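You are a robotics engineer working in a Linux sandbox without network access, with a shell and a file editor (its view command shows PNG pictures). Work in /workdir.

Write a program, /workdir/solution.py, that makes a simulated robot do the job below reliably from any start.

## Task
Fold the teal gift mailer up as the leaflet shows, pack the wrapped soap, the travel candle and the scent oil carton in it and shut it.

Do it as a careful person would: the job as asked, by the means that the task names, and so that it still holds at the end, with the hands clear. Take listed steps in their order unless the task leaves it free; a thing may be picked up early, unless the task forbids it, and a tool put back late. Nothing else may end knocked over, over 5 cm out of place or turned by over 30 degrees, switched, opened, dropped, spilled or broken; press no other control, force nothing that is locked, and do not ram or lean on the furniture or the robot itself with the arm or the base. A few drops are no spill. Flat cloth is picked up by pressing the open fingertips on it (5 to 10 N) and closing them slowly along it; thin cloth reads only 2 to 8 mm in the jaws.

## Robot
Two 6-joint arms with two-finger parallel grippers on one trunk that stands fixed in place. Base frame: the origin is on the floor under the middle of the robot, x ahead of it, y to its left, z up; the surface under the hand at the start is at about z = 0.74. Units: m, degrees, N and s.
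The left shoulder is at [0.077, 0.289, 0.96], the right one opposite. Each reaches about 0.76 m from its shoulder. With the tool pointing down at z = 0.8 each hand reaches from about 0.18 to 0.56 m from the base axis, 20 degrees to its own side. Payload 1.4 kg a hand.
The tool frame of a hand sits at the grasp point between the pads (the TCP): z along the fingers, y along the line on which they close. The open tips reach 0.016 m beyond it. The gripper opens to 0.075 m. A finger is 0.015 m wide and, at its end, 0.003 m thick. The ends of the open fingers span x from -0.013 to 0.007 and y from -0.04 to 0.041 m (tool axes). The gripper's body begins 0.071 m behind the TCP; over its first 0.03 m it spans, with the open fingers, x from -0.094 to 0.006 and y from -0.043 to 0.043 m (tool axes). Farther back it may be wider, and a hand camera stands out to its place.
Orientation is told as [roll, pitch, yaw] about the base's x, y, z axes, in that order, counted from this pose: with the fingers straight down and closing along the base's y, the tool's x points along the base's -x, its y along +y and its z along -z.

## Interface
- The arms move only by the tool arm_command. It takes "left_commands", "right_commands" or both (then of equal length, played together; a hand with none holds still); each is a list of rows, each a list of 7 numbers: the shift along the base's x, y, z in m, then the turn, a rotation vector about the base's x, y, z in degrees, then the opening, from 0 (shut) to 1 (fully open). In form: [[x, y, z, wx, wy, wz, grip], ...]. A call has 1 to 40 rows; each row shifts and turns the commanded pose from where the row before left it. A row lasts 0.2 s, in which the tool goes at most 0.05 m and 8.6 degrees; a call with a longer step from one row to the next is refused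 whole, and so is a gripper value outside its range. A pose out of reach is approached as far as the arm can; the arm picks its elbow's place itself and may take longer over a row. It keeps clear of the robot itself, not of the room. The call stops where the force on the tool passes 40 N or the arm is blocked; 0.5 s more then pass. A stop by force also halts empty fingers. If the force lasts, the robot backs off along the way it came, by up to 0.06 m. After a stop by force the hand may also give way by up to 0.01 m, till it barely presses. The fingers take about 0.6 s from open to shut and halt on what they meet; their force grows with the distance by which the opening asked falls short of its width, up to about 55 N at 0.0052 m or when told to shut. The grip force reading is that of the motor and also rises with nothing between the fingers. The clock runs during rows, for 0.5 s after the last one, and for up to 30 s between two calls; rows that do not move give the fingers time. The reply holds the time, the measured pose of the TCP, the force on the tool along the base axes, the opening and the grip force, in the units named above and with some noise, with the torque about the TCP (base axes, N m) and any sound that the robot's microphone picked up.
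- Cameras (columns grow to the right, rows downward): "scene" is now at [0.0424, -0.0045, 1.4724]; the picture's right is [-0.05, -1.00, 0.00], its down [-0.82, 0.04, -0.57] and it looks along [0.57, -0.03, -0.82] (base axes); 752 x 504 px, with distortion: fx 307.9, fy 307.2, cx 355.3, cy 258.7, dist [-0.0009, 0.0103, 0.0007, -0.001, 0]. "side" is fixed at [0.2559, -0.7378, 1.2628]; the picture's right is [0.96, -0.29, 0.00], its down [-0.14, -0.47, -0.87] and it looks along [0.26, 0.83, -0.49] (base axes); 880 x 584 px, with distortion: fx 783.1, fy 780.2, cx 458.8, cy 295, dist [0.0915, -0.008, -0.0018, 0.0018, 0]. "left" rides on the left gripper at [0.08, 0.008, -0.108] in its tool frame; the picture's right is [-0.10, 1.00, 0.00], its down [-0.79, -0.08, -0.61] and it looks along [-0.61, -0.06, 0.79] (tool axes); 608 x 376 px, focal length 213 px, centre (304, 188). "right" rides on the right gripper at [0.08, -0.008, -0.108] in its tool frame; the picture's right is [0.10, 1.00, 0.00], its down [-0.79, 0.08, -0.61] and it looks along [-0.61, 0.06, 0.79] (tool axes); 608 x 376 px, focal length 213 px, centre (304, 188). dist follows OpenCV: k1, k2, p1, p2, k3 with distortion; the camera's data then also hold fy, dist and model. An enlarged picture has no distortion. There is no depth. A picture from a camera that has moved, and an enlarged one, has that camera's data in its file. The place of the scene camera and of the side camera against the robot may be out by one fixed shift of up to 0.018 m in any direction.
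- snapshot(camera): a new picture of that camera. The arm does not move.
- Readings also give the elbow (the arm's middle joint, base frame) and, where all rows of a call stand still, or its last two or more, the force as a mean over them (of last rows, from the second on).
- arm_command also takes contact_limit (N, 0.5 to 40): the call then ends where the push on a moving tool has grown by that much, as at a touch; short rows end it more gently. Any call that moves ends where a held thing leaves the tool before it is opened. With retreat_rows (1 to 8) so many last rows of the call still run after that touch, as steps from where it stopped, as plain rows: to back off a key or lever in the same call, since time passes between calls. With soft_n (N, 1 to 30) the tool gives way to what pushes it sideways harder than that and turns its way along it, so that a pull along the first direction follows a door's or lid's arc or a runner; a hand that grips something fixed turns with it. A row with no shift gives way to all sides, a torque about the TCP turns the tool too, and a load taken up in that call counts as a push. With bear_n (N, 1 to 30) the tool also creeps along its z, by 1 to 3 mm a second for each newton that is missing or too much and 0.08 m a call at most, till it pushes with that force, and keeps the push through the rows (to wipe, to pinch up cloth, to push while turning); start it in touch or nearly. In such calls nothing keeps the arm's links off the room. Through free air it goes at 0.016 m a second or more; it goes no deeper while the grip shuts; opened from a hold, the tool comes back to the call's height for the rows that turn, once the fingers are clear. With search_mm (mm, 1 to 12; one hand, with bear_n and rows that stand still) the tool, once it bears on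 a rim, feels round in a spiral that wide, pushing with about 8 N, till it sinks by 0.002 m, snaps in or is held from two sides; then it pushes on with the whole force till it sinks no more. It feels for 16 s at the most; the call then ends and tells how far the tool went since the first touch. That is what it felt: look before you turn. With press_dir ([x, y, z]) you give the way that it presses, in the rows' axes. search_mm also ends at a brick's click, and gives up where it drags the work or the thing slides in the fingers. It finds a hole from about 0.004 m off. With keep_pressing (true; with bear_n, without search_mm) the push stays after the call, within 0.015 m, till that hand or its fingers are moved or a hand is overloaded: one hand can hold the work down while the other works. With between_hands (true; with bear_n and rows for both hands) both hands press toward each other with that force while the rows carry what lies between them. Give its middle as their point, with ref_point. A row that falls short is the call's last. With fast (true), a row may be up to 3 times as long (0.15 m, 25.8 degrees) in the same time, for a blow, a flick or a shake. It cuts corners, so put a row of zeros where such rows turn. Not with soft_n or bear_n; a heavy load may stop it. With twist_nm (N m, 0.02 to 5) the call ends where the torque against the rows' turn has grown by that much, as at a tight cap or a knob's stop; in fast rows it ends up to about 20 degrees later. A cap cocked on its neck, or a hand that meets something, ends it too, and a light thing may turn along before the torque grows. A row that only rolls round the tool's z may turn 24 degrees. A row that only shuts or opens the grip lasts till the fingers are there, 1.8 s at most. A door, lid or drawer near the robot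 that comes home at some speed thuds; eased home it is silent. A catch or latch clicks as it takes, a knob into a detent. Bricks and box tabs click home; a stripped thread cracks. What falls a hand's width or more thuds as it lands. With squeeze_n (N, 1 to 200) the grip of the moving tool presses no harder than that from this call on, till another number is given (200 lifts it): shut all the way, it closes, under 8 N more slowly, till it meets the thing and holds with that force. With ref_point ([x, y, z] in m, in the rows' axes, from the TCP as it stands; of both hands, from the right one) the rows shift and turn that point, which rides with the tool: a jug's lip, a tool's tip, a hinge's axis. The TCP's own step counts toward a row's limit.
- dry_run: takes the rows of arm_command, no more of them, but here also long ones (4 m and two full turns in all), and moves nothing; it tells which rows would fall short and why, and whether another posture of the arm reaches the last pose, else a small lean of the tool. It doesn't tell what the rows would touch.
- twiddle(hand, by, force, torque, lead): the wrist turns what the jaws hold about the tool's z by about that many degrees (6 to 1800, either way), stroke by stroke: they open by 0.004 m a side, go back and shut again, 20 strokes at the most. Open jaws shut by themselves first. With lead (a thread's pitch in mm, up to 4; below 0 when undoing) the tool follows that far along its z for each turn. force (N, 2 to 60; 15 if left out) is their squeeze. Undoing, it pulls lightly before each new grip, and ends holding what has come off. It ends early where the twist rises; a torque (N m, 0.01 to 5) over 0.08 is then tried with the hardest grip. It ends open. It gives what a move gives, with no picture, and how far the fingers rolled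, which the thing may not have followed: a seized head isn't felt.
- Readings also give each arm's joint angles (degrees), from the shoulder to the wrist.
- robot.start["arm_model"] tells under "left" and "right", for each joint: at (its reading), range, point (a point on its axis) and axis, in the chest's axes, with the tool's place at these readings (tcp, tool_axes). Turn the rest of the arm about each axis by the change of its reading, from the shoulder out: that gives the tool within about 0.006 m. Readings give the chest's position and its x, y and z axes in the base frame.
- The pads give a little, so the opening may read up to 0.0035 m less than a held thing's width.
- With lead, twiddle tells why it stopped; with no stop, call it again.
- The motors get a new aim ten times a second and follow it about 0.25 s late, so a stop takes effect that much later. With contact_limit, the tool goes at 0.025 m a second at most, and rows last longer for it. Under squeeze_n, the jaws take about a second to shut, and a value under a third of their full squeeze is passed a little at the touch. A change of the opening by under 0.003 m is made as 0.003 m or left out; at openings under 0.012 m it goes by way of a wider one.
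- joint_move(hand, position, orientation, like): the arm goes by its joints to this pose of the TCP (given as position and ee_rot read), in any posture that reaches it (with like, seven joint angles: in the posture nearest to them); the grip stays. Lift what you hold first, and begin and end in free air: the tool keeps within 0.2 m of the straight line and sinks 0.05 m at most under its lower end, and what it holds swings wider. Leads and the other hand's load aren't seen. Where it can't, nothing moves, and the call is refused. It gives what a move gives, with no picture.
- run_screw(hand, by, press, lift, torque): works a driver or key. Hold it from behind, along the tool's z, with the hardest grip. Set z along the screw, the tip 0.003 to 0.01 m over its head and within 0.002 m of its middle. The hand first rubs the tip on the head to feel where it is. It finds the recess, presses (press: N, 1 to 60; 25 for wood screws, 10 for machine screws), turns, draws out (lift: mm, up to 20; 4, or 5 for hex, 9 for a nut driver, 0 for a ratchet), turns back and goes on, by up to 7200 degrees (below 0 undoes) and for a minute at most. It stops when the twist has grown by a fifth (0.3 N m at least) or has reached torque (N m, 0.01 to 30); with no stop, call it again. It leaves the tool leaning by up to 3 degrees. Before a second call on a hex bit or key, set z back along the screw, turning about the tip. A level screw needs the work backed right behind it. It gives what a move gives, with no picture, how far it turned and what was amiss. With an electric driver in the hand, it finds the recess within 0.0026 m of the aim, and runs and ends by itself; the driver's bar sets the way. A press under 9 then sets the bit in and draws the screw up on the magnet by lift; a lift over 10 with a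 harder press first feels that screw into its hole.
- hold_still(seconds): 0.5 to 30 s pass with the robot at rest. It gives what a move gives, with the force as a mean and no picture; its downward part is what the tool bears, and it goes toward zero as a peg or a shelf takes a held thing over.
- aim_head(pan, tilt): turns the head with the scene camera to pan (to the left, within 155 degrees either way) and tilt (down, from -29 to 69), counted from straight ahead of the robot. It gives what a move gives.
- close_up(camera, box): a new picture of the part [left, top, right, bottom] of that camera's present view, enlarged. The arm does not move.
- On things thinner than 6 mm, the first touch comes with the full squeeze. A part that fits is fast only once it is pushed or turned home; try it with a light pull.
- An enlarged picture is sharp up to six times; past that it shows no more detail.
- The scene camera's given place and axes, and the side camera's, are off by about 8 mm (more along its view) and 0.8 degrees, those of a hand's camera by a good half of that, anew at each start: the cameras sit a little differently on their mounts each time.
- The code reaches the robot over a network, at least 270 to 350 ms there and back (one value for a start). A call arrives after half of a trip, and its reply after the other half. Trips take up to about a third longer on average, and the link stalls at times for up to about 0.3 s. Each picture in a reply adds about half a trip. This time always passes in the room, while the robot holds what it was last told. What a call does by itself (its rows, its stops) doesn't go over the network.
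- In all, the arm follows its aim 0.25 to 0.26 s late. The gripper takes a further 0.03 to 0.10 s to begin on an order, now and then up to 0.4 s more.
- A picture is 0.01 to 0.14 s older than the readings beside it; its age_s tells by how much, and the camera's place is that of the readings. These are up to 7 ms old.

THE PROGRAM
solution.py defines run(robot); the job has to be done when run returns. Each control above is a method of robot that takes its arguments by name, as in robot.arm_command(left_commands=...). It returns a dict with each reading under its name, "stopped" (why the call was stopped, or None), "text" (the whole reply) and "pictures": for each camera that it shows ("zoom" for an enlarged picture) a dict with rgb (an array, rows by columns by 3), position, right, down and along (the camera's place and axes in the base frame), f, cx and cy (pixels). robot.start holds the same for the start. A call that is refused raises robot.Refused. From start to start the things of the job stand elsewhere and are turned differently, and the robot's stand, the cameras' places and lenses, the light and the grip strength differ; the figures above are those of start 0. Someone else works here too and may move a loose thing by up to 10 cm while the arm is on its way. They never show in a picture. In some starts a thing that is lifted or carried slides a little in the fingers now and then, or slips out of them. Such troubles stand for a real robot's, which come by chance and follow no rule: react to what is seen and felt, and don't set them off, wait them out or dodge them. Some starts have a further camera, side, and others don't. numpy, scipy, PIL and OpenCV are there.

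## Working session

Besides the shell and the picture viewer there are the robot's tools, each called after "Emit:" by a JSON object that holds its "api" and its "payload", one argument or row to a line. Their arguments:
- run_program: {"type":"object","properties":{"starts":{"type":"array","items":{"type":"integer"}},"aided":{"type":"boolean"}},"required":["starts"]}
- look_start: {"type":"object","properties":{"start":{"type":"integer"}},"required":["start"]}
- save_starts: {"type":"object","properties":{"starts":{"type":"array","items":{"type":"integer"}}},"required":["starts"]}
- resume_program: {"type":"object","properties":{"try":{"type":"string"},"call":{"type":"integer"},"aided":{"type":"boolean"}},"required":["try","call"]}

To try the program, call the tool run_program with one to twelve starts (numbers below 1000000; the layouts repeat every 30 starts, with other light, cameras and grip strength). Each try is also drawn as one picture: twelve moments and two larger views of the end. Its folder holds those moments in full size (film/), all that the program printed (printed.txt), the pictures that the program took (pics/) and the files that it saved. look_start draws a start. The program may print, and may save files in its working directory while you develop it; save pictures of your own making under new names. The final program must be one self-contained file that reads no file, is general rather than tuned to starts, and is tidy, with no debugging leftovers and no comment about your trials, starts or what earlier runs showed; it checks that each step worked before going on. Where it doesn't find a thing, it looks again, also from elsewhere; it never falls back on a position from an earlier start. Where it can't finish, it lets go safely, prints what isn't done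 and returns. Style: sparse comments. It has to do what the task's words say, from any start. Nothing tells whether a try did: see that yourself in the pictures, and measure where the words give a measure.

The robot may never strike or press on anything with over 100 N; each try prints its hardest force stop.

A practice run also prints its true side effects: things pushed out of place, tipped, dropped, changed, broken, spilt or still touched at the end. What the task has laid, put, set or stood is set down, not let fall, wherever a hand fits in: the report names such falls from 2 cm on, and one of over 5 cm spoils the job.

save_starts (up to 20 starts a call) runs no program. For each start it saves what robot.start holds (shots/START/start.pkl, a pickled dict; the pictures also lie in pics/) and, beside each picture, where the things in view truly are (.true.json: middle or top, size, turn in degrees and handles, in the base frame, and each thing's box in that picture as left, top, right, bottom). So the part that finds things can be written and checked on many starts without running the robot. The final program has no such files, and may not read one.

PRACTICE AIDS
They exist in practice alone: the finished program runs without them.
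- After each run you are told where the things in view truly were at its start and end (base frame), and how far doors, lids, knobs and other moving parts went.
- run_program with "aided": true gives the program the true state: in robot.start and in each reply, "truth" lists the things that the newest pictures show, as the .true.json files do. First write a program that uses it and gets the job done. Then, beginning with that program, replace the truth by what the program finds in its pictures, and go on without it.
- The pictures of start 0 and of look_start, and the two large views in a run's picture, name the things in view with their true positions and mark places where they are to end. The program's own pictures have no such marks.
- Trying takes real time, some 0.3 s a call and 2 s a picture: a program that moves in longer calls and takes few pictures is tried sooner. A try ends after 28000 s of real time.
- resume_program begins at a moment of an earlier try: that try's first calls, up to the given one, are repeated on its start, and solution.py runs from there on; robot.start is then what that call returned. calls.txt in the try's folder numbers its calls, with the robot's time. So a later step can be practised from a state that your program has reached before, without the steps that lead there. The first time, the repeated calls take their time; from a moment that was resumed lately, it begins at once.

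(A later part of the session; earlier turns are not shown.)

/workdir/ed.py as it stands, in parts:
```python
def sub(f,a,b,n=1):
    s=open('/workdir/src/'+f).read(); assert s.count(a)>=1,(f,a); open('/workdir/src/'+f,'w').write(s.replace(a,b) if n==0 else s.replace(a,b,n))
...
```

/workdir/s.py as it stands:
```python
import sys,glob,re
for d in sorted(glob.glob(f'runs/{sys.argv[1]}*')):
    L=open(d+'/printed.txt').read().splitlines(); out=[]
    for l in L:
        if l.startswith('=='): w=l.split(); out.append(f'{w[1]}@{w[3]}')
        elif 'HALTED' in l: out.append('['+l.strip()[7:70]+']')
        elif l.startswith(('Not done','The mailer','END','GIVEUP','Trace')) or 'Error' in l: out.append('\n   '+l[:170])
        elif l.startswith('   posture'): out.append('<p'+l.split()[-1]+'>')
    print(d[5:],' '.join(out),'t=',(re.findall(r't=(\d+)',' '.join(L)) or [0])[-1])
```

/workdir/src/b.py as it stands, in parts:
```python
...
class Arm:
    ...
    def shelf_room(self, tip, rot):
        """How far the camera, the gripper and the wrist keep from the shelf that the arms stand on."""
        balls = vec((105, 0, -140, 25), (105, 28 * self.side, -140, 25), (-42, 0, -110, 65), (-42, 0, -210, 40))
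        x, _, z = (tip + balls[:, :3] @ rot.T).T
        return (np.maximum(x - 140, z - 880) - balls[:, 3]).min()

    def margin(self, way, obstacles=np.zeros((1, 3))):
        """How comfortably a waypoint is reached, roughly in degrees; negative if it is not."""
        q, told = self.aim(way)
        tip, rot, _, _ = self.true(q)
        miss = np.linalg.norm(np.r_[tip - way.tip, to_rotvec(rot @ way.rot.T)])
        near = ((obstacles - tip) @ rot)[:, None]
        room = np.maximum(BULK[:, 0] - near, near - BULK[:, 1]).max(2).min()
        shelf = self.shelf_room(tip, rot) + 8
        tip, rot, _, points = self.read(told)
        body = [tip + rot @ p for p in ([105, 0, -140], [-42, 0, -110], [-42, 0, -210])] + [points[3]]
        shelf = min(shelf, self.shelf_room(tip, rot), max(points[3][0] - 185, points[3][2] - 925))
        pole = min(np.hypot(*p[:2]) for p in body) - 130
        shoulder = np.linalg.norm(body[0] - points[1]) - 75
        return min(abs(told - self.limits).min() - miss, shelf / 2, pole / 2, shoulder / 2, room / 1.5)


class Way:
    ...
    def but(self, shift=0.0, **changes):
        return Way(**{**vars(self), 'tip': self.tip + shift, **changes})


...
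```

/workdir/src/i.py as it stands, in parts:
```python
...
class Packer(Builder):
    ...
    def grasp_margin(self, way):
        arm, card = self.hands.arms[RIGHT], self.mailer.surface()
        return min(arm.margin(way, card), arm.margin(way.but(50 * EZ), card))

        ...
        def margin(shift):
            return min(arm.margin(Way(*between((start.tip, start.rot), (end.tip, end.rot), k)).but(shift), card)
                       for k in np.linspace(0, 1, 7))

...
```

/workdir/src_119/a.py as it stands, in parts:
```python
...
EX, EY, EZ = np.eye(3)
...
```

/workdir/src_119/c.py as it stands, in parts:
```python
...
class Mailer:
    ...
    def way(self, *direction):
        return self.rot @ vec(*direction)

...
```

```bash
cd /workdir && python3 - <<'E'
from ed import *
sub('b.py',"        shelf = self.shelf_room(tip, rot) + 8\n","")
sub('b.py',"shelf = min(shelf, self.shelf_room","shelf = min(self.shelf_room")
sub('i.py',"return min(arm.margin(way, card), arm.margin(way.but(50 * EZ), card))","return min(arm.margin(way, card), arm.margin(way.but(50 * EZ), card), arm.shelf_room(way.tip, way.rot) / 2)")
E
python3 t41.py mock_new.pkl | sed 's/{.*}//' | grep -v '\[\]'; python3 t42.py | sed 's/ |/|/g' > o42.txt; grep "GIVEUP\|PULL\|ok-\|t-\|ok[0-3]\b" o42.txt; python3 t17.py > plan_new.txt; diff plan_old.txt plan_new.txt | grep '^>'; sh mk.sh </dev/null
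```

```text
(398, 200, 11)  CHANGED ['rollr']
(401, 240, 14)  CHANGED ['rollr']
(378, 280, 18)  CHANGED ['pryl']
240 -220 |ok16|ok31|ok42   |ok16|t8 ok29|GIVEUP   |ok16|GIVEUP|GIVEUP   |ok16|t8 ok29|GIVEUP
240 -310 |ok14|GIVEUP|t25 ok17   |ok14|t8 ok15|t8 ok17   |ok14|t22 ok15|t16 ok17   |ok14|t8 ok15|GIVEUP
> 6 [404 260  18] [420 196   4] | [ -56 -293] ok21 | [-101 -371] ok7 | [ -23 -214] ok21
> 14 [396 236  12] [420 148   2] | [ -55 -281] ok21 | [  14 -224] ok13 | [-115 -342] ok13
> 16 [436 124   8] [420  84   2] | [-126 -266] ok12 | [-158 -350] turn80,12/12 ok17 | [-106 -183] turn58,8/11 ok10
> 26 [412  92   6] [412  36   0] | [-132 -341] ok14 | [-133 -431] turn-88,12/16 ok21 | [-142 -256] turn84,12/11 ok19
built
```

Emit:
{"api": "run_program", "payload": {
  "starts": [296,326,316,306,314]
}}

```text
start 296: the program ran to its end; ended at 1237 s after 542 calls; force stops 0; side effects: none; picture: runs/126_start296/film.png
truly, at the start (base frame, m): teal gift mailer middle [0.334, 0.128, 0.741], turned -126.0 degrees; wrapped soap middle [0.279, -0.395, 0.759], turned 5.0 degrees; teal gift mailer inside top [0.337, 0.126, 0.743], turned -126.0 degrees; travel candle middle [0.28, -0.305, 0.761], turned 2.0 degrees; scent oil carton middle [0.27, -0.22, 0.761], turned -3.0 degrees; teal gift mailer right outer wall middle [0.263, 0.03, 0.741], turned to -0.0 degrees (shut 90.0, open 0.0); teal gift mailer right wall top middle [0.245, 0.005, 0.741], turned to 0.0 degrees (shut 90.0, open 0.0); teal gift mailer right inner wall middle [0.227, -0.019, 0.741], turned to 0.0 degrees (shut 90.0, open 0.0); teal gift mailer right back ear middle [0.332, -0.011, 0.741], turned to 0.0 degrees (shut 90.0, open 0.0); gift goods board middle [0.276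, -0.305, 0.744], turned 2.0 degrees; teal gift mailer right front ear middle [0.202, 0.083, 0.741], turned to -0.0 degrees (shut 90.0, open 0.0); teal gift mailer back wall middle [0.4, 0.081, 0.741], turned to -0.0 degrees (shut 90.0, open 0.0); teal gift mailer right lid wing middle [0.406, -0.049, 0.741], turned to 0.0 degrees (shut 90.0, open 0.0); teal gift mailer front wall middle [0.268, 0.176, 0.741], turned to 0.0 degrees (shut 90.0, open 0.0); teal gift mailer lid middle [0.465, 0.034, 0.741], turned to -0.0 degrees (shut 90.0, open 0.0); teal gift mailer left outer wall middle [0.405, 0.226, 0.741], turned to -0.0 degrees (shut 90.0, open 0.0)
truly, at the end (base frame, m): teal gift mailer middle [0.419, 0.092, 0.741], turned -91.0 degrees; wrapped soap middle [0.427, 0.047, 0.753], turned -1.0 degrees; teal gift mailer inside top [0.423, 0.092, 0.743], turned -91.0 degrees; travel candle middle [0.431, 0.104, 0.755], turned -57.0 degrees; scent oil carton middle [0.417, 0.149, 0.755], turned -1.0 degrees; gift goods board middle [0.276, -0.305, 0.744], turned 2.0 degrees; teal gift mailer left front ear middle [0.39, 0.183, 0.768], turned to 89.5 degrees (shut 90.0, open 0.0); teal gift mailer left wall top middle [0.421, 0.182, 0.796], turned to 91.4 degrees (shut 90.0, open 0.0); teal gift mailer left outer wall middle [0.421, 0.186, 0.769], turned to 89.5 degrees (shut 90.0, open 0.0); teal gift mailer left inner wall middle [0.421, 0.178, 0.769], turned to 87.8 degrees (shut 90.0, open 0.0); teal gift mailer left lid wing middle [0.421, 0.174, 0.774], turned to 90.2 degrees (shut 90.0, open 0.0); teal gift mailer left back ear middle [0.451, 0.181, 0.767], turned to 89.5 degrees (shut 90.0, open 0.0); teal gift mailer front wall middle [0.364, 0.093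, 0.769], turned to 89.1 degrees (shut 90.0, open 0.0); teal gift mailer tuck flap middle [0.367, 0.093, 0.768], turned to 88.4 degrees (shut 90.0, open 0.0); teal gift mailer lid middle [0.419, 0.092, 0.794], turned to 91.2 degrees (shut 90.0, open 0.0)
truly, parts that move: teal gift mailer right outer wall turns from 90 (shut) to 0 (open) degrees: -0 at the start, -0.1 to 90.5 on the way, 89.5 at the end; teal gift mailer right wall top turns from 90 (shut) to 0 (open) degrees: 0 at the start, 0 to 95 on the way, 93.8 at the end; teal gift mailer right inner wall turns from 90 (shut) to 0 (open) degrees: 0 at the start, 0 to 110.4 on the way, 85.5 at the end; teal gift mailer right back ear turns from 90 (shut) to 0 (open) degrees: 0 at the start, -26.7 to 164.7 on the way, 89.5 at the end; teal gift mailer right front ear turns from 90 (shut) to 0 (open) degrees: -0 at the start, -40.8 to 171 on the way, 89.5 at the end; teal gift mailer back wall turns from 90 (shut) to 0 (open) degrees: -0 at the start, -0 to 148.7 on the way, 91.3 at the end; teal gift mailer right lid wing turns from 90 (shut) to 0 (open) degrees: 0 at the start, 0 to 172 on the way, 91 at the end; teal gift mailer front wall turns from 90 (shut) to 0 (open) degrees: 0 at the start, 0 to 150.8 on the way, 89.1 at the end
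n 4.6 -78.6 12 20.0
  gripped 47.9 15.0 [ 1.8 -0.3  2.2]
  set 47.9 [-151.2 -471.3   14. ] r:[-152. -473.   11.] F[0. 0. 0.] |  |  
  look 355 [433.5 103.5   1.1] 0.78/248 
  goods [11. 12.  2.]/34 [-147. -469.    9.]/-80 [-4. 57.  2.]/1
== packwrappeds2 call 356 t=872
  gripped 47.9 14.7 [ 2.6 -0.1  1.6]
  set 47.9 [ -7.  -44.8  13.6] r:[-10. -44.  14.] F[ 0.6 -0.2 -2. ] |  |  
  look 372 [433.7 103.5   1.1] 0.75/240 
  goods [11. 12.  2.]/34 [  7. -44.   2.]/1 [-4. 57.  2.]/1
== fold_tuck1 call 373 t=906
  landed -1.1 l:[-11.  87.  63.] F[ 1.3 -1.3 -3. ] |  |  
  bearing l:[-11.  89.  62.] F[  0.3  -0.9 -23.1] |  |  
  astride 2.3 r:[ 56. -24. 171.] F[-0.8 -1.1  0.8] l:[-11.  89.  61.] F[  0.3  -0.8 -23.1] |  |  
  tuck 2.3 r:[115. -27. 141.] F[ 5.5  2.5 -2.9] |  |  
  eased r:[ 81. -27. 164.] F[-2.5 -1.5  0.9] |  |  
  look 387 [433.9 103.4   1.1] 0.78/318 lid=-13 tuck=63
== fold_wing-1 call 387 t=945
  peak r:[ 71. -50. 105.] F[ 2.1  1.6 -1.4] l:[-12.  91.  39.] F[ -0.3   0.2 -13.7] |  |  
  look 414 [432.6 102.9   0.9] 0.75/313 Rwi=41
== fold_wing-2 call 414 t=995
  peak r:[ 74. -48. 108.] F[ 1.  -0.1 -0.5] l:[-10.  90.  39.] F[ -0.6   0.1 -13.3] |  |  
  look 436 [432.7 102.4   1. ] 0.73/315 Lwi=1 Rwi=90
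== fold_wing1 call 436 t=1038
  peak l:[ 72.  50. 105.] F[ 2.6 -1.8 -1.8] r:[-20. -89.  39.] F[  0.1  -0.2 -14.4] |  |  
  look 463 [432.8 103.    0.8] 0.72/313 Lwi=42
== fold_wing2 call 463 t=1088
  peak l:[ 74.  51. 107.] F[ 2.9 -1.7 -1.7] r:[-19. -88.  39.] F[ -0.3  -0.4 -13.9] |  |  
  look 485 [433.2 103.9   0.3] 0.75/329 Lwi=90
== crease_lid1 call 485 t=1133
  landed 0.7 r:[-12. -87.  62.] F[ 1.   1.6 -2.1] |  |  
  bearing r:[-11. -86.  62.] F[ -0.8  -0.8 -20.7] |  |  
  look 506 [431.8 101.1  -0.5] 0.65/223 lid=36
  lid 33.2 64.4
== tuck_in1 call 510 t=1181
  landed 0.8 r:[-11. -89.  62.] F[ 0.7  1.3 -1.9] |  |  
  bearing r:[-10. -88.  61.] F[ -0.9  -0.9 -20.4] |  |  
  stage 2.3 l:[-21. -21. 102.] F[ 3.2 -0.7 -2.4] |  |  
   hidden 0.0
  stage 3.9 l:[-23. -21.  85.] F[ 3.2 -0.6 -2.7] |  |  
   hidden 0.0
  stage 2.8 l:[-25. -21.  73.] F[ 0.5  0.  -2.6] |  |  
   hidden 0.0
  over l:[-27. -22.  79.] F[-2.4  0.7 -1.5] r:[-10. -88.  61.] F[ -0.9  -1.  -20.6] |  |  
  over l:[-36. -20.  76.] F[-1.5  0.5 -1.7] |  |  
  pressed 1.5 l:[-35. -21.  65.] F[ -1.   -0.5 -17.1] r:[ -35. -120.  103.] F[-1.1 -1.7  2.3] |  |  
  look 538 [429.  101.1  -0.9] 0.58/178 lid=90 tuck=88
  lid 87.5 99
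The mailer is folded, packed and shut.
== end call 542 t=1237

start 326: the program ran to its end; ended at 1144 s after 495 calls; force stops 0; side effects: none; picture: runs/126_start326/film.png
truly, at the start (base frame, m): teal gift mailer middle [0.334, 0.128, 0.741], turned -126.0 degrees; wrapped soap middle [0.279, -0.395, 0.759], turned 5.0 degrees; teal gift mailer inside top [0.337, 0.126, 0.743], turned -126.0 degrees; travel candle middle [0.28, -0.305, 0.761], turned 2.0 degrees; scent oil carton middle [0.27, -0.22, 0.761], turned -3.0 degrees; teal gift mailer right outer wall middle [0.263, 0.03, 0.741], turned to -0.0 degrees (shut 90.0, open 0.0); teal gift mailer right wall top middle [0.245, 0.005, 0.741], turned to 0.0 degrees (shut 90.0, open 0.0); teal gift mailer right inner wall middle [0.227, -0.019, 0.741], turned to 0.0 degrees (shut 90.0, open 0.0); teal gift mailer right back ear middle [0.332, -0.011, 0.741], turned to 0.0 degrees (shut 90.0, open 0.0); teal gift mailer right front ear middle [0.202, 0.083, 0.741], turned to -0.0 degrees (shut 90.0, open 0.0); gift goods board middle [0.276, -0.305, 0.744], turned 2.0 degrees; teal gift mailer back wall middle [0.4, 0.081, 0.741], turned to -0.0 degrees (shut 90.0, open 0.0); teal gift mailer right lid wing middle [0.406, -0.049, 0.741], turned to 0.0 degrees (shut 90.0, open 0.0); teal gift mailer front wall middle [0.268, 0.176, 0.741], turned to 0.0 degrees (shut 90.0, open 0.0); teal gift mailer lid middle [0.465, 0.034, 0.741], turned to -0.0 degrees (shut 90.0, open 0.0); teal gift mailer left outer wall middle [0.405, 0.226, 0.741], turned to -0.0 degrees (shut 90.0, open 0.0)
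truly, at the end (base frame, m): teal gift mailer middle [0.401, 0.095, 0.741], turned -90.0 degrees; wrapped soap middle [0.414, 0.051, 0.753], turned 0.0 degrees; teal gift mailer inside top [0.405, 0.095, 0.743], turned -90.0 degrees; travel candle middle [0.414, 0.107, 0.755], turned -56.0 degrees; scent oil carton middle [0.399, 0.151, 0.755], turned 3.0 degrees; gift goods board middle [0.276, -0.305, 0.744], turned 2.0 degrees; teal gift mailer left front ear middle [0.371, 0.185, 0.768], turned to 89.5 degrees (shut 90.0, open 0.0); teal gift mailer left wall top middle [0.402, 0.185, 0.796], turned to 92.4 degrees (shut 90.0, open 0.0); teal gift mailer left outer wall middle [0.402, 0.188, 0.769], turned to 89.5 degrees (shut 90.0, open 0.0); teal gift mailer left inner wall middle [0.402, 0.181, 0.769], turned to 86.9 degrees (shut 90.0, open 0.0); teal gift mailer left lid wing middle [0.402, 0.176, 0.774], turned to 90.8 degrees (shut 90.0, open 0.0); teal gift mailer left back ear middle [0.432, 0.185, 0.767], turned to 89.5 degrees (shut 90.0, open 0.0); teal gift mailer front wall middle [0.347, 0.095, 0.769], turned to 89.1 degrees (shut 90.0, open 0.0); teal gift mailer tuck flap middle [0.35, 0.095, 0.768], turned to 88.3 degrees (shut 90.0, open 0.0); teal gift mailer lid middle [0.402, 0.095, 0.794], turned to 91.2 degrees (shut 90.0, open 0.0); teal gift mailer back wall middle [0.455, 0.094, 0.769], turned to 91.3 degrees (shut 90.0, open 0.0)
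truly, parts that move: teal gift mailer right outer wall turns from 90 (shut) to 0 (open) degrees: -0 at the start, -0.1 to 90.6 on the way, 89.5 at the end; teal gift mailer right wall top turns from 90 (shut) to 0 (open) degrees: 0 at the start, 0 to 92.7 on the way, 90.1 at the end; teal gift mailer right inner wall turns from 90 (shut) to 0 (open) degrees: 0 at the start, 0 to 110.4 on the way, 89.2 at the end; teal gift mailer right back ear turns from 90 (shut) to 0 (open) degrees: 0 at the start, -25.6 to 164.1 on the way, 89.5 at the end; teal gift mailer right front ear turns from 90 (shut) to 0 (open) degrees: -0 at the start, -32.3 to 164.2 on the way, 89.5 at the end; teal gift mailer back wall turns from 90 (shut) to 0 (open) degrees: -0 at the start, -0 to 148.3 on the way, 91.3 at the end; teal gift mailer right lid wing turns from 90 (shut) to 0 (open) degrees: 0 at the start, 0 to 172 on the way, 92.9 at the end; teal gift mailer front wall turns from 90 (shut) to 0 (open) degrees: 0 at the start, 0 to 148.7 on the way, 89.1 at the end
ods [11. 13.  2.]/-56 [-131. -480.    9.]/5 [-3. 56.  2.]/4
== packwrappeds1 call 335 t=830
   posture (6.024743556976318, 31, 9) -26.7
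   turn 6.0 -79.8 12 20.7
  gripped 47.9 15.5 [-0.5 -1.   1.4]
  set 47.9 [-132.  -472.2   14. ] r:[-131. -473.   12.] F[-0.1 -0.3  0.3] |  |  
  look 348 [409.6  99.7   1.5] 0.75/240 
  goods [11. 13.  2.]/34 [-127. -466.    9.]/-81 [-3. 56.  2.]/4
== packwrappeds2 call 349 t=858
  gripped 47.9 15.0 [ 2.1 -0.8  0.9]
  set 47.9 [ -7.  -43.9  13.6] r:[ -9. -43.  16.] F[ 0.6  0.  -2.7] |  |  
  look 365 [409.6  99.7   1.5] 0.76/244 
  goods [12. 13.  2.]/-56 [ 10. -43.   2.]/0 [-3. 56.  2.]/4
== fold_tuck1 call 366 t=893
  landed -1.8 l:[-11.  86.  63.] F[ 1.6 -1.5 -3. ] |  |  
  bearing l:[-11.  88.  62.] F[  0.   -0.3 -22.2] |  |  
  astride 2.2 r:[ 57. -24. 172.] F[-0.5 -0.9  0.5] l:[-11.  87.  61.] F[ -0.1  -0.2 -22. ] |  |  
  tuck 2.2 r:[116. -27. 139.] F[ 2.6  0.5 -1.8] |  |  
  eased r:[ 80. -24. 164.] F[-3.5 -2.5  1.7] |  |  
  look 380 [409.7  99.6   1.5] 0.77/314 lid=-14 tuck=63
== fold_wing-1 call 380 t=931
  peak r:[ 74. -49. 107.] F[ 1.9  0.5 -0.8] l:[-11.  89.  39.] F[ -0.4   0.2 -13.7] |  |  
  look 410 [408.4  98.4   0.8] 0.74/319 Lwi=1 Rwi=91
== fold_wing1 call 410 t=986
  peak l:[ 75.  51. 107.] F[ 2.5 -1.5 -2.1] r:[-18. -88.  41.] F[ -0.1  -0.2 -14.5] |  |  
  look 436 [408.3  99.4   0.7] 0.77/331 Lwi=91
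== crease_lid1 call 436 t=1035
  landed 1.3 r:[-10. -87.  61.] F[ 0.4  0.9 -1.4] |  |  
  bearing r:[-10. -87.  60.] F[ -1.1  -1.3 -20. ] |  |  
  look 458 [408.4  99.3   0.8] 0.61/197 lid=41 tuck=60
  lid 38.0 65.2
== tuck_in1 call 462 t=1086
  landed 2.6 r:[-10. -87.  61.] F[-0.3 -0.1 -0.4] |  |  
  landed 0.6 r:[-11. -89.  61.] F[-0.3 -0.1 -0.2] |  |  
  bearing r:[-10. -89.  61.] F[ -1.3  -2.  -19.4] |  |  
  stage 2.2 l:[-21. -21. 102.] F[ 2.1  0.4 -0.6] |  |  
   hidden 0.0
  stage 3.5 l:[-24. -22.  85.] F[ 3.5 -0.7 -3.7] |  |  
   hidden 0.0
  stage 1.8 l:[-26. -22.  73.] F[ 0.7  0.6 -2.2] |  |  
   hidden 0.0
  ! 484 arm_command stopped in row 5 (left hand): the held thing left the tool; the commanded pose is now the measured one []
  over l:[-40. -19.  72.] F[-1.   0.4 -1.8] r:[-11. -89.  60.] F[ 0.1 -0.1 -1.4] |  |  
  over l:[-43. -16.  75.] F[-0.9  0.1 -2.1] |  |  
  pressed 1.8 l:[-42. -17.  66.] F[ -0.8  -1.6 -18.6] r:[ -30. -121.  105.] F[-0.2 -0.5  0.9] |  |  
  look 491 [407.7 103.    0.5] 0.59/175 lid=90 tuck=88
  lid 86.2 99
The mailer is folded, packed and shut.
== end call 495 t=1144

start 316: the program ran to its end; ended at 777 s after 310 calls; force stops 1, the hardest at 40 N; side effects: none; picture: runs/126_start316/film.png
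truly, at the start (base frame, m): teal gift mailer middle [0.33, 0.225, 0.741], turned -98.0 degrees; wrapped soap middle [0.274, -0.272, 0.759], turned -13.0 degrees; teal gift mailer inside top [0.334, 0.224, 0.743], turned -98.0 degrees; travel candle middle [0.303, -0.187, 0.761], turned -16.0 degrees; scent oil carton middle [0.32, -0.103, 0.761], turned -21.0 degrees; gift goods board middle [0.299, -0.186, 0.744], turned -16.0 degrees; teal gift mailer back wall middle [0.411, 0.213, 0.741], turned to -0.0 degrees (shut 90.0, open 0.0); teal gift mailer right back ear middle [0.393, 0.101, 0.741], turned to 0.0 degrees (shut 90.0, open 0.0); teal gift mailer right outer wall middle [0.312, 0.105, 0.741], turned to -0.0 degrees (shut 90.0, open 0.0); teal gift mailer right wall top middle [0.308, 0.074, 0.741], turned to 0.0 degrees (shut 90.0, open 0.0); teal gift mailer front wall middle [0.25, 0.236, 0.741], turned to 0.0 degrees (shut 90.0, open 0.0); teal gift mailer right front ear middle [0.234, 0.124, 0.741], turned to -0.0 degrees (shut 90.0, open 0.0); teal gift mailer right inner wall middle [0.303, 0.044, 0.741], turned to 0.0 degrees (shut 90.0, open 0.0); teal gift mailer right lid wing middle [0.476, 0.1, 0.741], turned to 0.0 degrees (shut 90.0, open 0.0); teal gift mailer lid middle [0.49, 0.201, 0.741], turned to -0.0 degrees (shut 90.0, open 0.0); teal gift mailer left back ear middle [0.426, 0.325, 0.741], turned to 0.0 degrees (shut 90.0, open 0.0)
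truly, at the end (base frame, m): teal gift mailer middle [0.428, 0.08, 0.741], turned -89.0 degrees; wrapped soap middle [0.267, -0.292, 0.759], turned -19.0 degrees; teal gift mailer inside top [0.432, 0.08, 0.743], turned -89.0 degrees; travel candle middle [0.441, 0.094, 0.755], turned -99.0 degrees; scent oil carton middle [0.33, -0.128, 0.761], turned -27.0 degrees; gift goods board middle [0.301, -0.209, 0.744], turned -23.0 degrees; teal gift mailer left front ear middle [0.396, 0.17, 0.768], turned to 89.5 degrees (shut 90.0, open 0.0); teal gift mailer left wall top middle [0.426, 0.171, 0.797], turned to 88.8 degrees (shut 90.0, open 0.0); teal gift mailer left outer wall middle [0.426, 0.174, 0.769], turned to 89.5 degrees (shut 90.0, open 0.0); teal gift mailer left lid wing middle [0.482, 0.183, 0.85], turned to -2.0 degrees (shut 90.0, open 0.0); teal gift mailer left inner wall middle [0.426, 0.167, 0.77], turned to 90.5 degrees (shut 90.0, open 0.0); teal gift mailer left back ear middle [0.457, 0.171, 0.768], turned to 89.5 degrees (shut 90.0, open 0.0); teal gift mailer front wall middle [0.373, 0.08, 0.769], turned to 89.5 degrees (shut 90.0, open 0.0)
truly, parts that move: teal gift mailer back wall turns from 90 (shut) to 0 (open) degrees: -0 at the start, -0 to 150.2 on the way, 89.5 at the end; teal gift mailer right back ear turns from 90 (shut) to 0 (open) degrees: 0 at the start, -32 to 164.5 on the way, 89.5 at the end; teal gift mailer right outer wall turns from 90 (shut) to 0 (open) degrees: -0 at the start, -0.1 to 90.5 on the way, 89.5 at the end; teal gift mailer right wall top turns from 90 (shut) to 0 (open) degrees: 0 at the start, -0.1 to 95.1 on the way, 91.1 at the end; teal gift mailer front wall turns from 90 (shut) to 0 (open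) degrees: 0 at the start, 0 to 149.4 on the way, 89.5 at the end; teal gift mailer right front ear turns from 90 (shut) to 0 (open) degrees: -0 at the start, -35.8 to 171.9 on the way, 89.5 at the end; teal gift mailer right inner wall turns from 90 (shut) to 0 (open) degrees: 0 at the start, -0.1 to 110.1 on the way, 88.1 at the end; teal gift mailer right lid wing turns from 90 (shut) to 0 (open) degrees: 0 at the start, 0 to 0 on the way, 0 at the end
9. 115. 116.] F[ 1.9 -0.7 -0.6] |  |  
   table 2.0
  under l:[ -1. 205.   6.] F[ 1.8 -5.9 -1.9] |  |  
  rolled l:[-2. 90. 55.] F[-0.8  0.3 -3. ] |  |  
  bent l:[ 0. 82. 46.] F[ 0.4  0.3 -2.9] |  |  
  down 1.0 32.2 l:[ 4. 77. 25.] F[ 0.7 -0.2 -3.1] |  |  
  down 2.1 32.2 l:[ 4. 77. 24.] F[-0.2  0.1 -2.6] |  |  
  ! 250 arm_command stopped in row 4 (right hand): the force on the tool passed its limit at 40 N (the readings are from after the stop); the commanded pose is now the measured one []
  pinched 8.7 l:[ 6. 86. 23.] F[-1.   0.4 -0.4] |  |  
  tilt 0 8.7 l:[ 4. 84. 24.] F[ -0.1   0.6 -16.6] |  |  
  ! 255 arm_command None ['heard: click, click']
  tilt 9 11.2 l:[ 4. 83. 24.] F[ -0.7   7.  -12.2] |  |  
  tilt 14 14.2 l:[ 3. 83. 23.] F[ -0.9   6.9 -10.9] |  |  
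  ease 0.65 15.2 l:[ 3. 86. 23.] F[-0.4  5.1 -6.6] |  |  
  ease 0.35 15.9 l:[ 4. 87. 22.] F[-0.5  3.3 -2.6] |  |  
  ease 0.15 16.4 l:[ 4. 89. 22.] F[-0.4  2.  -0.3] |  |  
  loose 30.4 l:[-4. 97. 18.] F[-0.  -0.4  0.3] |  |  
  look 263 [446.7  98.1   4.8] 0.82/271 Lfrea=90 Lou=91 Lto=-15 Lin=130 Lwi=-2
== seat_side-1 call 263 t=673
  down 1.0 32.0 r:[ -4. -81.  15.] F[-0.1  0.   0.5] |  |  
  down 0.1 32.0 r:[ -1. -80.  16.] F[-0.4 -0.1  1.5] |  |  
  down -0.7 32.0 r:[ -0. -79.  17.] F[-0.8 -0.2  2.4] |  |  
  pinched 8.5 r:[ -6. -93.  10.] F[-0.4 -0.1  2. ] |  |  
  tilt 0 8.5 r:[-10. -88.   9.] F[  0.4  -0.4 -16.3] |  |  
  tilt 9 11.4 r:[-10. -88.   9.] F[ -0.3  -9.2 -11. ] |  |  
  tilt 14 13.8 r:[ -9. -88.  15.] F[  0.4  -8.9 -12. ] |  |  
  ease 0.65 16.6 r:[-10. -92.   8.] F[-0.1 -6.5 -5.4] |  |  
  ease 0.35 17.4 r:[ -9. -94.   9.] F[-0.2 -3.9 -2. ] |  |  
  ease 0.15 17.9 r:[ -9. -95.  10.] F[ 0.  -2.1 -0.4] |  |  
  loose 29.9 r:[ -9. -97.  11.] F[ 0.3  0.3 -1.8] |  |  
  look 281 [446.6 101.6   5.4] 0.77/263 Lto=80 Lin=100 Rto=86 Rin=105
== slide1 call 281 t=715
   route [446.6 101.6   5.4] [444.  60.   0.] 3
  look 290 [442.9  70.    0.5] 0.79/250 Rto=80 Rin=100
  goods [-128. -289.    9.]/67 [-167. -368.    9.]/-20 [-102. -207.    9.]/-28
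== packtravelca1 call 291 t=738
  gripped 48.8 15.7 [0.9 0.3 1.8]
  set 48.8 [21.  11.5 10.7] r:[19. 13. 11.] F[ 0.3 -0.2 -1.9] |  |  
  look 307 [443.   70.    0.5] 0.79/250 
  goods [12. 13.  2.]/81 [-167. -368.    9.]/-20 [-102. -207.    9.]/-28
== packwrappeds1 call 308 t=773
   posture (-19.456695556640625, 31, 9) -33.9
Not done: the mailer is not packed, not shut (the wrapped soap cannot be grasped where it lies).
== end call 310 t=777

start 306: the program ran to its end; ended at 1332 s after 574 calls; force stops 3, the hardest at 116 N; side effects: none; picture: runs/126_start306/film.png
truly, at the start (base frame, m): teal gift mailer middle [0.384, 0.332, 0.741], turned -63.0 degrees; wrapped soap middle [0.345, -0.182, 0.759], turned -21.0 degrees; teal gift mailer inside top [0.387, 0.334, 0.743], turned -63.0 degrees; travel candle middle [0.384, -0.101, 0.761], turned -24.0 degrees; scent oil carton middle [0.412, -0.02, 0.761], turned -29.0 degrees; teal gift mailer front wall middle [0.311, 0.295, 0.741], turned to 0.0 degrees (shut 90.0, open 0.0); teal gift mailer right front ear middle [0.363, 0.194, 0.741], turned to -0.0 degrees (shut 90.0, open 0.0); teal gift mailer left front ear middle [0.261, 0.397, 0.741], turned to -0.0 degrees (shut 90.0, open 0.0); teal gift mailer right outer wall middle [0.438, 0.224, 0.741], turned to -0.0 degrees (shut 90.0, open 0.0); teal gift mailer right wall top middle [0.452, 0.196, 0.741], turned to 0.0 degrees (shut 90.0, open 0.0); teal gift mailer left outer wall middle [0.329, 0.44, 0.741], turned to -0.0 degrees (shut 90.0, open 0.0); teal gift mailer right inner wall middle [0.466, 0.169, 0.741], turned to 0.0 degrees (shut 90.0, open 0.0); teal gift mailer back wall middle [0.456, 0.369, 0.741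], turned to -0.0 degrees (shut 90.0, open 0.0); teal gift mailer left wall top middle [0.315, 0.467, 0.741], turned to 0.0 degrees (shut 90.0, open 0.0); teal gift mailer right back ear middle [0.506, 0.267, 0.741], turned to 0.0 degrees (shut 90.0, open 0.0); teal gift mailer left inner wall middle [0.301, 0.494, 0.741], turned to 0.0 degrees (shut 90.0, open 0.0)
truly, at the end (base frame, m): teal gift mailer middle [0.419, 0.172, 0.741], turned -90.0 degrees; wrapped soap middle [0.418, 0.124, 0.753], turned 2.0 degrees; teal gift mailer inside top [0.423, 0.171, 0.743], turned -90.0 degrees; travel candle middle [0.432, 0.181, 0.755], turned -55.0 degrees; scent oil carton middle [0.42, 0.222, 0.755], turned 2.0 degrees; teal gift mailer left front ear middle [0.389, 0.262, 0.768], turned to 89.5 degrees (shut 90.0, open 0.0); teal gift mailer left wall top middle [0.42, 0.262, 0.796], turned to 91.1 degrees (shut 90.0, open 0.0); teal gift mailer left outer wall middle [0.42, 0.265, 0.769], turned to 89.5 degrees (shut 90.0, open 0.0); teal gift mailer left inner wall middle [0.419, 0.258, 0.769], turned to 88.1 degrees (shut 90.0, open 0.0); teal gift mailer left lid wing middle [0.42, 0.253, 0.774], turned to 90.7 degrees (shut 90.0, open 0.0); teal gift mailer left back ear middle [0.449, 0.261, 0.767], turned to 89.5 degrees (shut 90.0, open 0.0); teal gift mailer front wall middle [0.364, 0.172, 0.769], turned to 89.1 degrees (shut 90.0, open 0.0); teal gift mailer tuck flap middle [0.367, 0.172, 0.768], turned to 88.4 degrees (shut 90.0, open 0.0); teal gift mailer lid middle [0.419, 0.171, 0.794], turned to 91.2 degrees (shut 90.0, open 0.0); gift goods board middle [0.381, -0.1, 0.744], turned -24.0 degrees; teal gift mailer back wall middle [0.472, 0.171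, 0.769], turned to 91.4 degrees (shut 90.0, open 0.0)
truly, parts that move: teal gift mailer front wall turns from 90 (shut) to 0 (open) degrees: 0 at the start, 0 to 147.9 on the way, 89.1 at the end; teal gift mailer right front ear turns from 90 (shut) to 0 (open) degrees: -0 at the start, -29.2 to 171.3 on the way, 89.5 at the end; teal gift mailer left front ear turns from 90 (shut) to 0 (open) degrees: -0 at the start, -29.2 to 152 on the way, 89.5 at the end; teal gift mailer right outer wall turns from 90 (shut) to 0 (open) degrees: -0 at the start, -0.1 to 91 on the way, 89.5 at the end; teal gift mailer right wall top turns from 90 (shut) to 0 (open) degrees: 0 at the start, 0 to 92.4 on the way, 86.1 at the end; teal gift mailer left outer wall turns from 90 (shut) to 0 (open) degrees: -0 at the start, -0.1 to 90.5 on the way, 89.5 at the end; teal gift mailer right inner wall turns from 90 (shut) to 0 (open) degrees: 0 at the start, 0 to 110.1 on the way, 93.1 at the end; teal gift mailer back wall turns from 90 (shut) to 0 (open) degrees: -0 at the start, -0.5 to 150 on the way, 91.4 at the end
[ 5.5  4.9 -3.6] l:[-11.  88.  40.] F[  0.1   0.2 -14.7] |  |  
  look 436 [426.2 176.4   1.1] 0.80/357 Rwi=87
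== fold_wing1 call 436 t=1077
  peak l:[ 74.  51. 106.] F[ 2.  -0.8 -0.8] r:[-19. -89.  43.] F[  0.6  -0.1 -14.9] |  |  
  look 466 [424.9 174.2   1.4] 0.74/326 Lwi=90
== crease_lid1 call 466 t=1132
  landed -1.4 r:[-11. -89.  63.] F[ 1.1  2.1 -2.9] |  |  
  bearing r:[ -44. -130.   11.] F[ -1.5  -0.9 -15.2] |  |  
   HALTED the finger is not on the wall
  look 474 [424.9 174.2   1.4] 0.74/325 
== crease_lid2 call 474 t=1151
  landed -2.2 r:[-12. -90.  63.] F[ 0.9  2.1 -2.9] |  |  
  landed 0.1 r:[-12. -88.  62.] F[ 0.9  1.9 -2.6] |  |  
  bearing r:[-13. -87.  61.] F[ -0.3  -0.3 -21.6] |  |  
  look 495 [423.9 168.9  -0.7] 0.58/212 lid=34
  lid 31.9 65.4
== tuck_in1 call 499 t=1203
  landed -2.3 r:[-12. -92.  62.] F[ 0.8  2.1 -2.7] |  |  
  landed -0.2 r:[-12. -90.  61.] F[ 0.7  1.8 -2.4] |  |  
  bearing r:[-13. -90.  60.] F[ -0.5  -0.5 -21.7] |  |  
  stage 4.9 l:[-18. -21. 102.] F[-0.1  1.3  0.4] |  |  
   hidden 0.0
  stage 3.5 l:[-23. -23.  84.] F[-2.3  2.1 -0.2] |  |  
   hidden 0.0
  ! 522 arm_command stopped in row 2 (right hand): the force on the tool passed its limit at 116 N (the readings are from after the stop); the commanded pose is now the measured one []
   HALTED stopped in row 2 (right hand): the force on the tool passed its limit at 116 N (the readings are from after the stop); the commanded pose is now the measured one
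  look 528 [420.5 173.3  -0.1] 0.57/160 tuck=-4
  lid 35.8 75.3
== tuck_in2 call 532 t=1262
  landed 2.1 r:[-10. -87.  63.] F[ 0.8  1.2 -1.8] |  |  
  landed 2.0 r:[-11. -87.  63.] F[ 0.7  0.8 -1.2] |  |  
  landed 0.9 r:[-12. -89.  63.] F[ 0.7  0.7 -1.2] |  |  
  bearing r:[-14. -85.  62.] F[ -0.9  -2.7 -19.1] |  |  
  stage 4.0 l:[-20. -22. 104.] F[ 1.3  0.2 -1.9] |  |  
   hidden 0.0
  stage 5.3 l:[-22. -22.  86.] F[-0.4  1.1 -2.3] |  |  
   hidden 0.0
  stage 3.4 l:[-24. -22.  74.] F[-0.4  0.8 -2.6] |  |  
   hidden 0.0
  ! 563 arm_command stopped in row 3 (left hand): the held thing left the tool; the commanded pose is now the measured one []
  over l:[-40. -19.  70.] F[-1.5  0.7 -1. ] r:[-14. -86.  62.] F[-0.1 -0.  -2.1] |  |  
  over l:[-41. -18.  75.] F[-1.2  0.4 -1.1] |  |  
  pressed 1.5 l:[-40. -19.  65.] F[ -0.9  -0.9 -17.9] r:[ -38. -118.  106.] F[-0.2 -0.4  0.4] |  |  
  look 570 [421.8 172.9   0.2] 0.56/168 lid=90 tuck=88
  lid 87.1 88
The mailer is folded, packed and shut.
== end call 574 t=1331

start 314: the program ran to its end; ended at 1225 s after 517 calls; force stops 2, the hardest at 44 N; side effects: none; picture: runs/126_start314/film.png
truly, at the start (base frame, m): teal gift mailer middle [0.284, 0.31, 0.741], turned -82.0 degrees; wrapped soap middle [0.442, -0.076, 0.759], turned 136.0 degrees; teal gift mailer inside top [0.287, 0.31, 0.743], turned -82.0 degrees; travel candle middle [0.374, -0.135, 0.761], turned 133.0 degrees; scent oil carton middle [0.317, -0.198, 0.761], turned 128.0 degrees; teal gift mailer right outer wall middle [0.3, 0.19, 0.741], turned to -0.0 degrees (shut 90.0, open 0.0); teal gift mailer right back ear middle [0.379, 0.208, 0.741], turned to 0.0 degrees (shut 90.0, open 0.0); teal gift mailer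 back wall middle [0.364, 0.321, 0.741], turned to -0.0 degrees (shut 90.0, open 0.0); teal gift mailer right wall top middle [0.304, 0.159, 0.741], turned to 0.0 degrees (shut 90.0, open 0.0); teal gift mailer right front ear middle [0.22, 0.186, 0.741], turned to -0.0 degrees (shut 90.0, open 0.0); teal gift mailer front wall middle [0.203, 0.298, 0.741], turned to 0.0 degrees (shut 90.0, open 0.0); teal gift mailer right inner wall middle [0.309, 0.129, 0.741], turned to 0.0 degrees (shut 90.0, open 0.0); teal gift mailer right lid wing middle [0.458, 0.231, 0.741], turned to 0.0 degrees (shut 90.0, open 0.0); teal gift mailer lid middle [0.443, 0.332, 0.741], turned to -0.0 degrees (shut 90.0, open 0.0); teal gift mailer left outer wall middle [0.267, 0.43, 0.741], turned to -0.0 degrees (shut 90.0, open 0.0); teal gift mailer left back ear middle [0.347, 0.433, 0.741], turned to 0.0 degrees (shut 90.0, open 0.0)
truly, at the end (base frame, m): teal gift mailer middle [0.421, 0.116, 0.741], turned -90.0 degrees; wrapped soap middle [0.424, 0.072, 0.753], turned -179.0 degrees; teal gift mailer inside top [0.425, 0.116, 0.743], turned -90.0 degrees; travel candle middle [0.439, 0.128, 0.755], turned 105.0 degrees; scent oil carton middle [0.422, 0.172, 0.755], turned -179.0 degrees; teal gift mailer left front ear middle [0.39, 0.206, 0.768], turned to 89.5 degrees (shut 90.0, open 0.0); teal gift mailer left wall top middle [0.421, 0.206, 0.797], turned to 88.2 degrees (shut 90.0, open 0.0); teal gift mailer left outer wall middle [0.421, 0.21, 0.769], turned to 89.5 degrees (shut 90.0, open 0.0); teal gift mailer left inner wall middle [0.421, 0.203, 0.77], turned to 91.1 degrees (shut 90.0, open 0.0); teal gift mailer left lid wing middle [0.422, 0.197, 0.774],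 turned to 92.2 degrees (shut 90.0, open 0.0); teal gift mailer left back ear middle [0.451, 0.206, 0.767], turned to 89.5 degrees (shut 90.0, open 0.0); gift goods board middle [0.377, -0.138, 0.744], turned 133.0 degrees; teal gift mailer front wall middle [0.367, 0.116, 0.769], turned to 89.2 degrees (shut 90.0, open 0.0); teal gift mailer tuck flap middle [0.37, 0.116, 0.768], turned to 88.3 degrees (shut 90.0, open 0.0); teal gift mailer lid middle [0.422, 0.116, 0.794], turned to 91.3 degrees (shut 90.0, open 0.0); teal gift mailer back wall middle [0.475, 0.116, 0.769], turned to 91.3 degrees (shut 90.0, open 0.0)
truly, parts that move: teal gift mailer right outer wall turns from 90 (shut) to 0 (open) degrees: -0 at the start, -0.7 to 90.5 on the way, 89.5 at the end; teal gift mailer right back ear turns from 90 (shut) to 0 (open) degrees: 0 at the start, -31.1 to 163.9 on the way, 89.5 at the end; teal gift mailer back wall turns from 90 (shut) to 0 (open) degrees: -0 at the start, -0.1 to 150 on the way, 91.3 at the end; teal gift mailer right wall top turns from 90 (shut) to 0 (open) degrees: 0 at the start, -0.1 to 94.7 on the way, 90.8 at the end; teal gift mailer right front ear turns from 90 (shut) to 0 (open) degrees: -0 at the start, -35.8 to 162.6 on the way, 89.5 at the end; teal gift mailer front wall turns from 90 (shut) to 0 (open) degrees: 0 at the start, 0 to 149.8 on the way, 89.2 at the end; teal gift mailer right inner wall turns from 90 (shut) to 0 (open) degrees: 0 at the start, 0 to 109.9 on the way, 88.5 at the end; teal gift mailer right lid wing turns from 90 (shut) to 0 (open) degrees: 0 at the start, 0 to 172 on the way, 90.5 at the end
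 [1.7 1.6 2.4]
  set 48.8 [21.  11.5 10.7] r:[20. 12. 13.] F[ 0.5  0.2 -2.3] |  |  
  look 341 [424.1 126.4   1.8] 0.80/250 
  goods [16. 12.  2.]/-76 [   9. -197.    9.]/-46 [-118. -315.    9.]/-54
== packscentoil1 call 342 t=888
  gripped 23.5 10.0 [0.3 1.1 0.9]
  set 23.5 [-7.  55.6 11.7] r:[-8. 56. 14.] F[ 0.3  0.1 -2.2] |  |  
  look 358 [424.1 126.4   1.8] 0.78/245 
  goods [16. 12.  2.]/-76 [   9. -197.    9.]/-46 [-1. 55.  2.]/1
== packwrappeds1 call 359 t=923
  gripped 47.8 14.8 [ 0.4  0.4 -0.3]
  set 47.8 [ -7.  -44.9  13.6] r:[ -8. -44.  16.] F[ 0.8  0.3 -2.6] |  |  
  look 375 [424.1 126.4   1.8] 0.75/235 
  goods [16. 12.  2.]/-76 [  1. -44.   2.]/-0 [-1. 55.  2.]/1
== fold_tuck1 call 376 t=957
  landed -2.3 l:[-11.  86.  64.] F[ 2.  -1.7 -4.1] |  |  
  landed -2.0 l:[-12.  86.  64.] F[ 1.8 -1.1 -3.6] |  |  
  landed -1.4 l:[-14.  87.  64.] F[ 2.  -1.  -3.6] |  |  
  bearing l:[-14.  88.  63.] F[  0.3  -0.1 -23.1] |  |  
  astride 2.2 r:[ 57. -25. 171.] F[-0.5 -0.9  0.3] l:[-14.  88.  61.] F[  0.2  -0.  -22.9] |  |  
  tuck 2.2 r:[116. -27. 136.] F[ 1.9  0.2 -1.7] |  |  
  eased r:[ 78. -25. 164.] F[-1.1 -1.1  0.4] |  |  
  look 392 [425.8 125.7   1.7] 0.75/308 lid=-13 tuck=63 Rwi=2
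== fold_wing-1 call 392 t=1000
  peak r:[ 73. -49. 107.] F[ 1.8  0.7 -1. ] l:[-12.  88.  39.] F[ -1.    0.5 -12.9] |  |  
  look 422 [424.8 125.7   1.4] 0.75/322 Lwi=1 Rwi=89
== fold_wing1 call 422 t=1054
  peak l:[ 73.  51. 106.] F[ 3.1 -1.7 -2.1] r:[-17. -88.  41.] F[ -0.2  -0.2 -14.3] |  |  
  look 454 [424.6 126.    1.5] 0.73/312 Lwi=92
== crease_lid1 call 454 t=1111
  landed 0.5 r:[-10. -88.  59.] F[ 0.1  0.4 -0.3] |  |  
  bearing r:[-10. -86.  60.] F[ -1.5  -2.  -19.1] |  |  
  look 478 [423.2 123.2   0.6] 0.64/203 lid=40 tuck=60
  lid 37.1 65.9
== tuck_in1 call 482 t=1165
  landed 0.4 r:[-11. -89.  61.] F[ 0.2  0.5 -1.1] |  |  
  bearing r:[-10. -88.  61.] F[ -1.2  -1.4 -20. ] |  |  
  stage 1.8 l:[-25. -22. 102.] F[ 3.8 -0.9 -3. ] |  |  
   hidden 0.0
  stage 3.1 l:[-29. -22.  80.] F[ 3.   0.1 -0.5] |  |  
   hidden 0.0
  stage 1.7 l:[-29. -22.  72.] F[ 1.7  0.1 -2.1] |  |  
   hidden 0.0
  over l:[-39. -21.  72.] F[-2.4  1.9  0.6] r:[-11. -87.  61.] F[ -1.2  -1.5 -19.8] |  |  
  over l:[-41. -21.  75.] F[-1.5  1.8  0.1] |  |  
  pressed 1.0 l:[-40. -22.  65.] F[ -0.9   0.2 -16.4] r:[ -35. -118.  104.] F[-1.  -1.3  1.7] |  |  
  look 513 [421.4 121.3  -0.1] 0.58/176 lid=90 tuck=88
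  lid 87.0 88
The mailer is folded, packed and shut.
== end call 517 t=1225
```

```bash
cd /workdir; python3 s.py 126 | cut -c1-900; grep -H '^  !' runs/126_*/printed.txt | grep -v "None \['heard: click" | cut -c6-230
```

```text
126_start296 slide1@33 slide2@42 pry_side1@51 pry_side-1@59 pry_front1@67 pry_front2@75 raise_back1@83 fold_front1@96 fold_back1@114 fold_ears-1@131 square_walls1@147 roll_side-1@160 fold_ears1@189 slide1@208 fold_ears2@217 roll_side1@230 [the side wall is not in the jaws] roll_side2@256 seat_side-1@276 packtravelca1@294 packscentoil1@311 <p-33.2> packscentoil2@325 packwrappeds1@342 <p-26.7> packwrappeds2@356 fold_tuck1@373 fold_wing-1@387 fold_wing-2@414 fold_wing1@436 fold_wing2@463 crease_lid1@485 tuck_in1@510 
   The mailer is folded, packed and shut. end@542 t= 1237
126_start306 slide1@33 pry_side1@42 pry_side-1@50 pry_front1@58 pry_front2@67 [the edge is not in the jaws] pry_front3@77 raise_back1@85 fold_front1@98 fold_back1@116 fold_ears-1@134 square_walls1@150 square_walls2@163 roll_side-1@176 <p-0.9> slide1@206 fold_ears1@215 fold_ears2@234 roll_side1@247 seat_side-1@278 slide1@295 packtravelca1@305 <p-3.7> packwrappeds1@322 [the wrapped soap is not in the jaws] packwrappeds2@334 packscentoil1@351 <p-4.0> fold_tuck1@368 fold_wing-1@382 fold_wing-2@414 fold_wing1@436 crease_lid1@466 [the finger is not on the wall] crease_lid2@474 tuck_in1@499 [stopped in row 2 (right hand): the force on the tool passed its] tuck_in2@532 
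   The mailer is folded, packed and shut. end@574 t= 1331
126_start314 slide1@35 pry_side1@44 pry_side-1@52 pry_front1@60 pry_front2@68 pry_front3@76 raise_back1@84 fold_front1@97 [stopped in row 6 (left hand): the force on the tool passed its ] pry_front4@108 fold_front2@116 fold_back1@134 fold_ears-1@152 square_walls1@168 square_walls2@181 roll_side-1@194 <p0.3],> slide1@225 fold_ears1@234 fold_ears2@253 roll_side1@266 seat_side-1@297 slide1@315 packtravelca1@325 packscentoil1@342 packwrappeds1@359 fold_tuck1@376 fold_wing-1@392 fold_wing1@422 crease_lid1@454 tuck_in1@482 
   The mailer is folded, packed and shut. end@517 t= 1225
126_start316 slide1@33 slide2@42 slide3@51 pry_side1@60 pry_side-1@68 pry_front1@76 pry_front2@84 raise_back1@92 fold_front1@105 fold_back1@123 fold_ears-1@141 square_walls1@157 roll_side-1@170 fold_ears1@198 fold_ears2@217 roll_side1@230 seat_side-1@263 slide1@281 packtravelca1@291 packwrappeds1@308 <p-33.9> 
   Not done: the mailer is not packed, not shut (the wrapped soap cannot be grasped where it lies). end@310 t= 777
126_start326 slide1@33 slide2@42 pry_side1@51 pry_side-1@59 pry_front1@67 pry_front2@75 raise_back1@83 fold_front1@96 fold_back1@114 fold_ears-1@131 square_walls1@147 square_walls2@160 roll_side-1@173 fold_ears1@202 fold_ears2@221 roll_side1@234 seat_side-1@265 packtravelca1@284 packscentoil1@302 <p-33.3> packscentoil2@317 packwrappeds1@335 <p-26.7> packwrappeds2@349 fold_tuck1@366 fold_wing-1@380 fold_wing1@410 crease_lid1@436 tuck_in1@462 
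   The mailer is folded, packed and shut. end@495 t= 1144
126_start296/printed.txt:  ! 176 arm_command stopped in row 5 (right hand): the held thing left the tool; the commanded pose is now the measured one []
126_start306/printed.txt:  ! 63 arm_command stopped in row 8 (left hand): the force on the tool passed its limit at 40 N (the readings are from after the stop); the commanded pose is now the measured one []
126_start306/printed.txt:  ! 71 arm_command stopped in row 7 (left hand): the force on the tool passed its limit at 42 N (the readings are from after the stop); the commanded pose is now the measured one []
126_start306/printed.txt:  ! 265 arm_command stopped in row 4 (left hand): the held thing left the tool; the commanded pose is now the measured one []
126_start306/printed.txt:  ! 522 arm_command stopped in row 2 (right hand): the force on the tool passed its limit at 116 N (the readings are from after the stop); the commanded pose is now the measured one []
126_start306/printed.txt:  ! 563 arm_command stopped in row 3 (left hand): the held thing left the tool; the commanded pose is now the measured one []
126_start314/printed.txt:  ! 103 arm_command stopped in row 6 (left hand): the force on the tool passed its limit at 44 N (the readings are from after the stop); the commanded pose is now the measured one []
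126_start314/printed.txt:  ! 210 arm_command stopped in row 6 (right hand): the held thing left the tool; the commanded pose is now the measured one []
126_start314/printed.txt:  ! 211 arm_command stopped in row 1 (right hand): the held thing left the tool; the commanded pose is now the measured one []
126_start314/printed.txt:  ! 308 arm_command stopped in row 2 (right hand): the force on the tool passed its limit at 40 N (the readings are from after the stop); the commanded pose is now the measured one []
126_start316/printed.txt:  ! 250 arm_command stopped in row 4 (right hand): the force on the tool passed its limit at 40 N (the readings are from after the stop); the commanded pose is now the measured one []
126_start326/printed.txt:  ! 187 arm_command stopped in row 5 (right hand): the held thing left the tool; the commanded pose is now the measured one []
126_start326/printed.txt:  ! 188 arm_command stopped in row 1 (right hand): the held thing left the tool; the commanded pose is now the measured one []
126_start326/printed.txt:  ! 484 arm_command stopped in row 5 (left hand): the held thing left the tool; the commanded pose is now the measured one []
```

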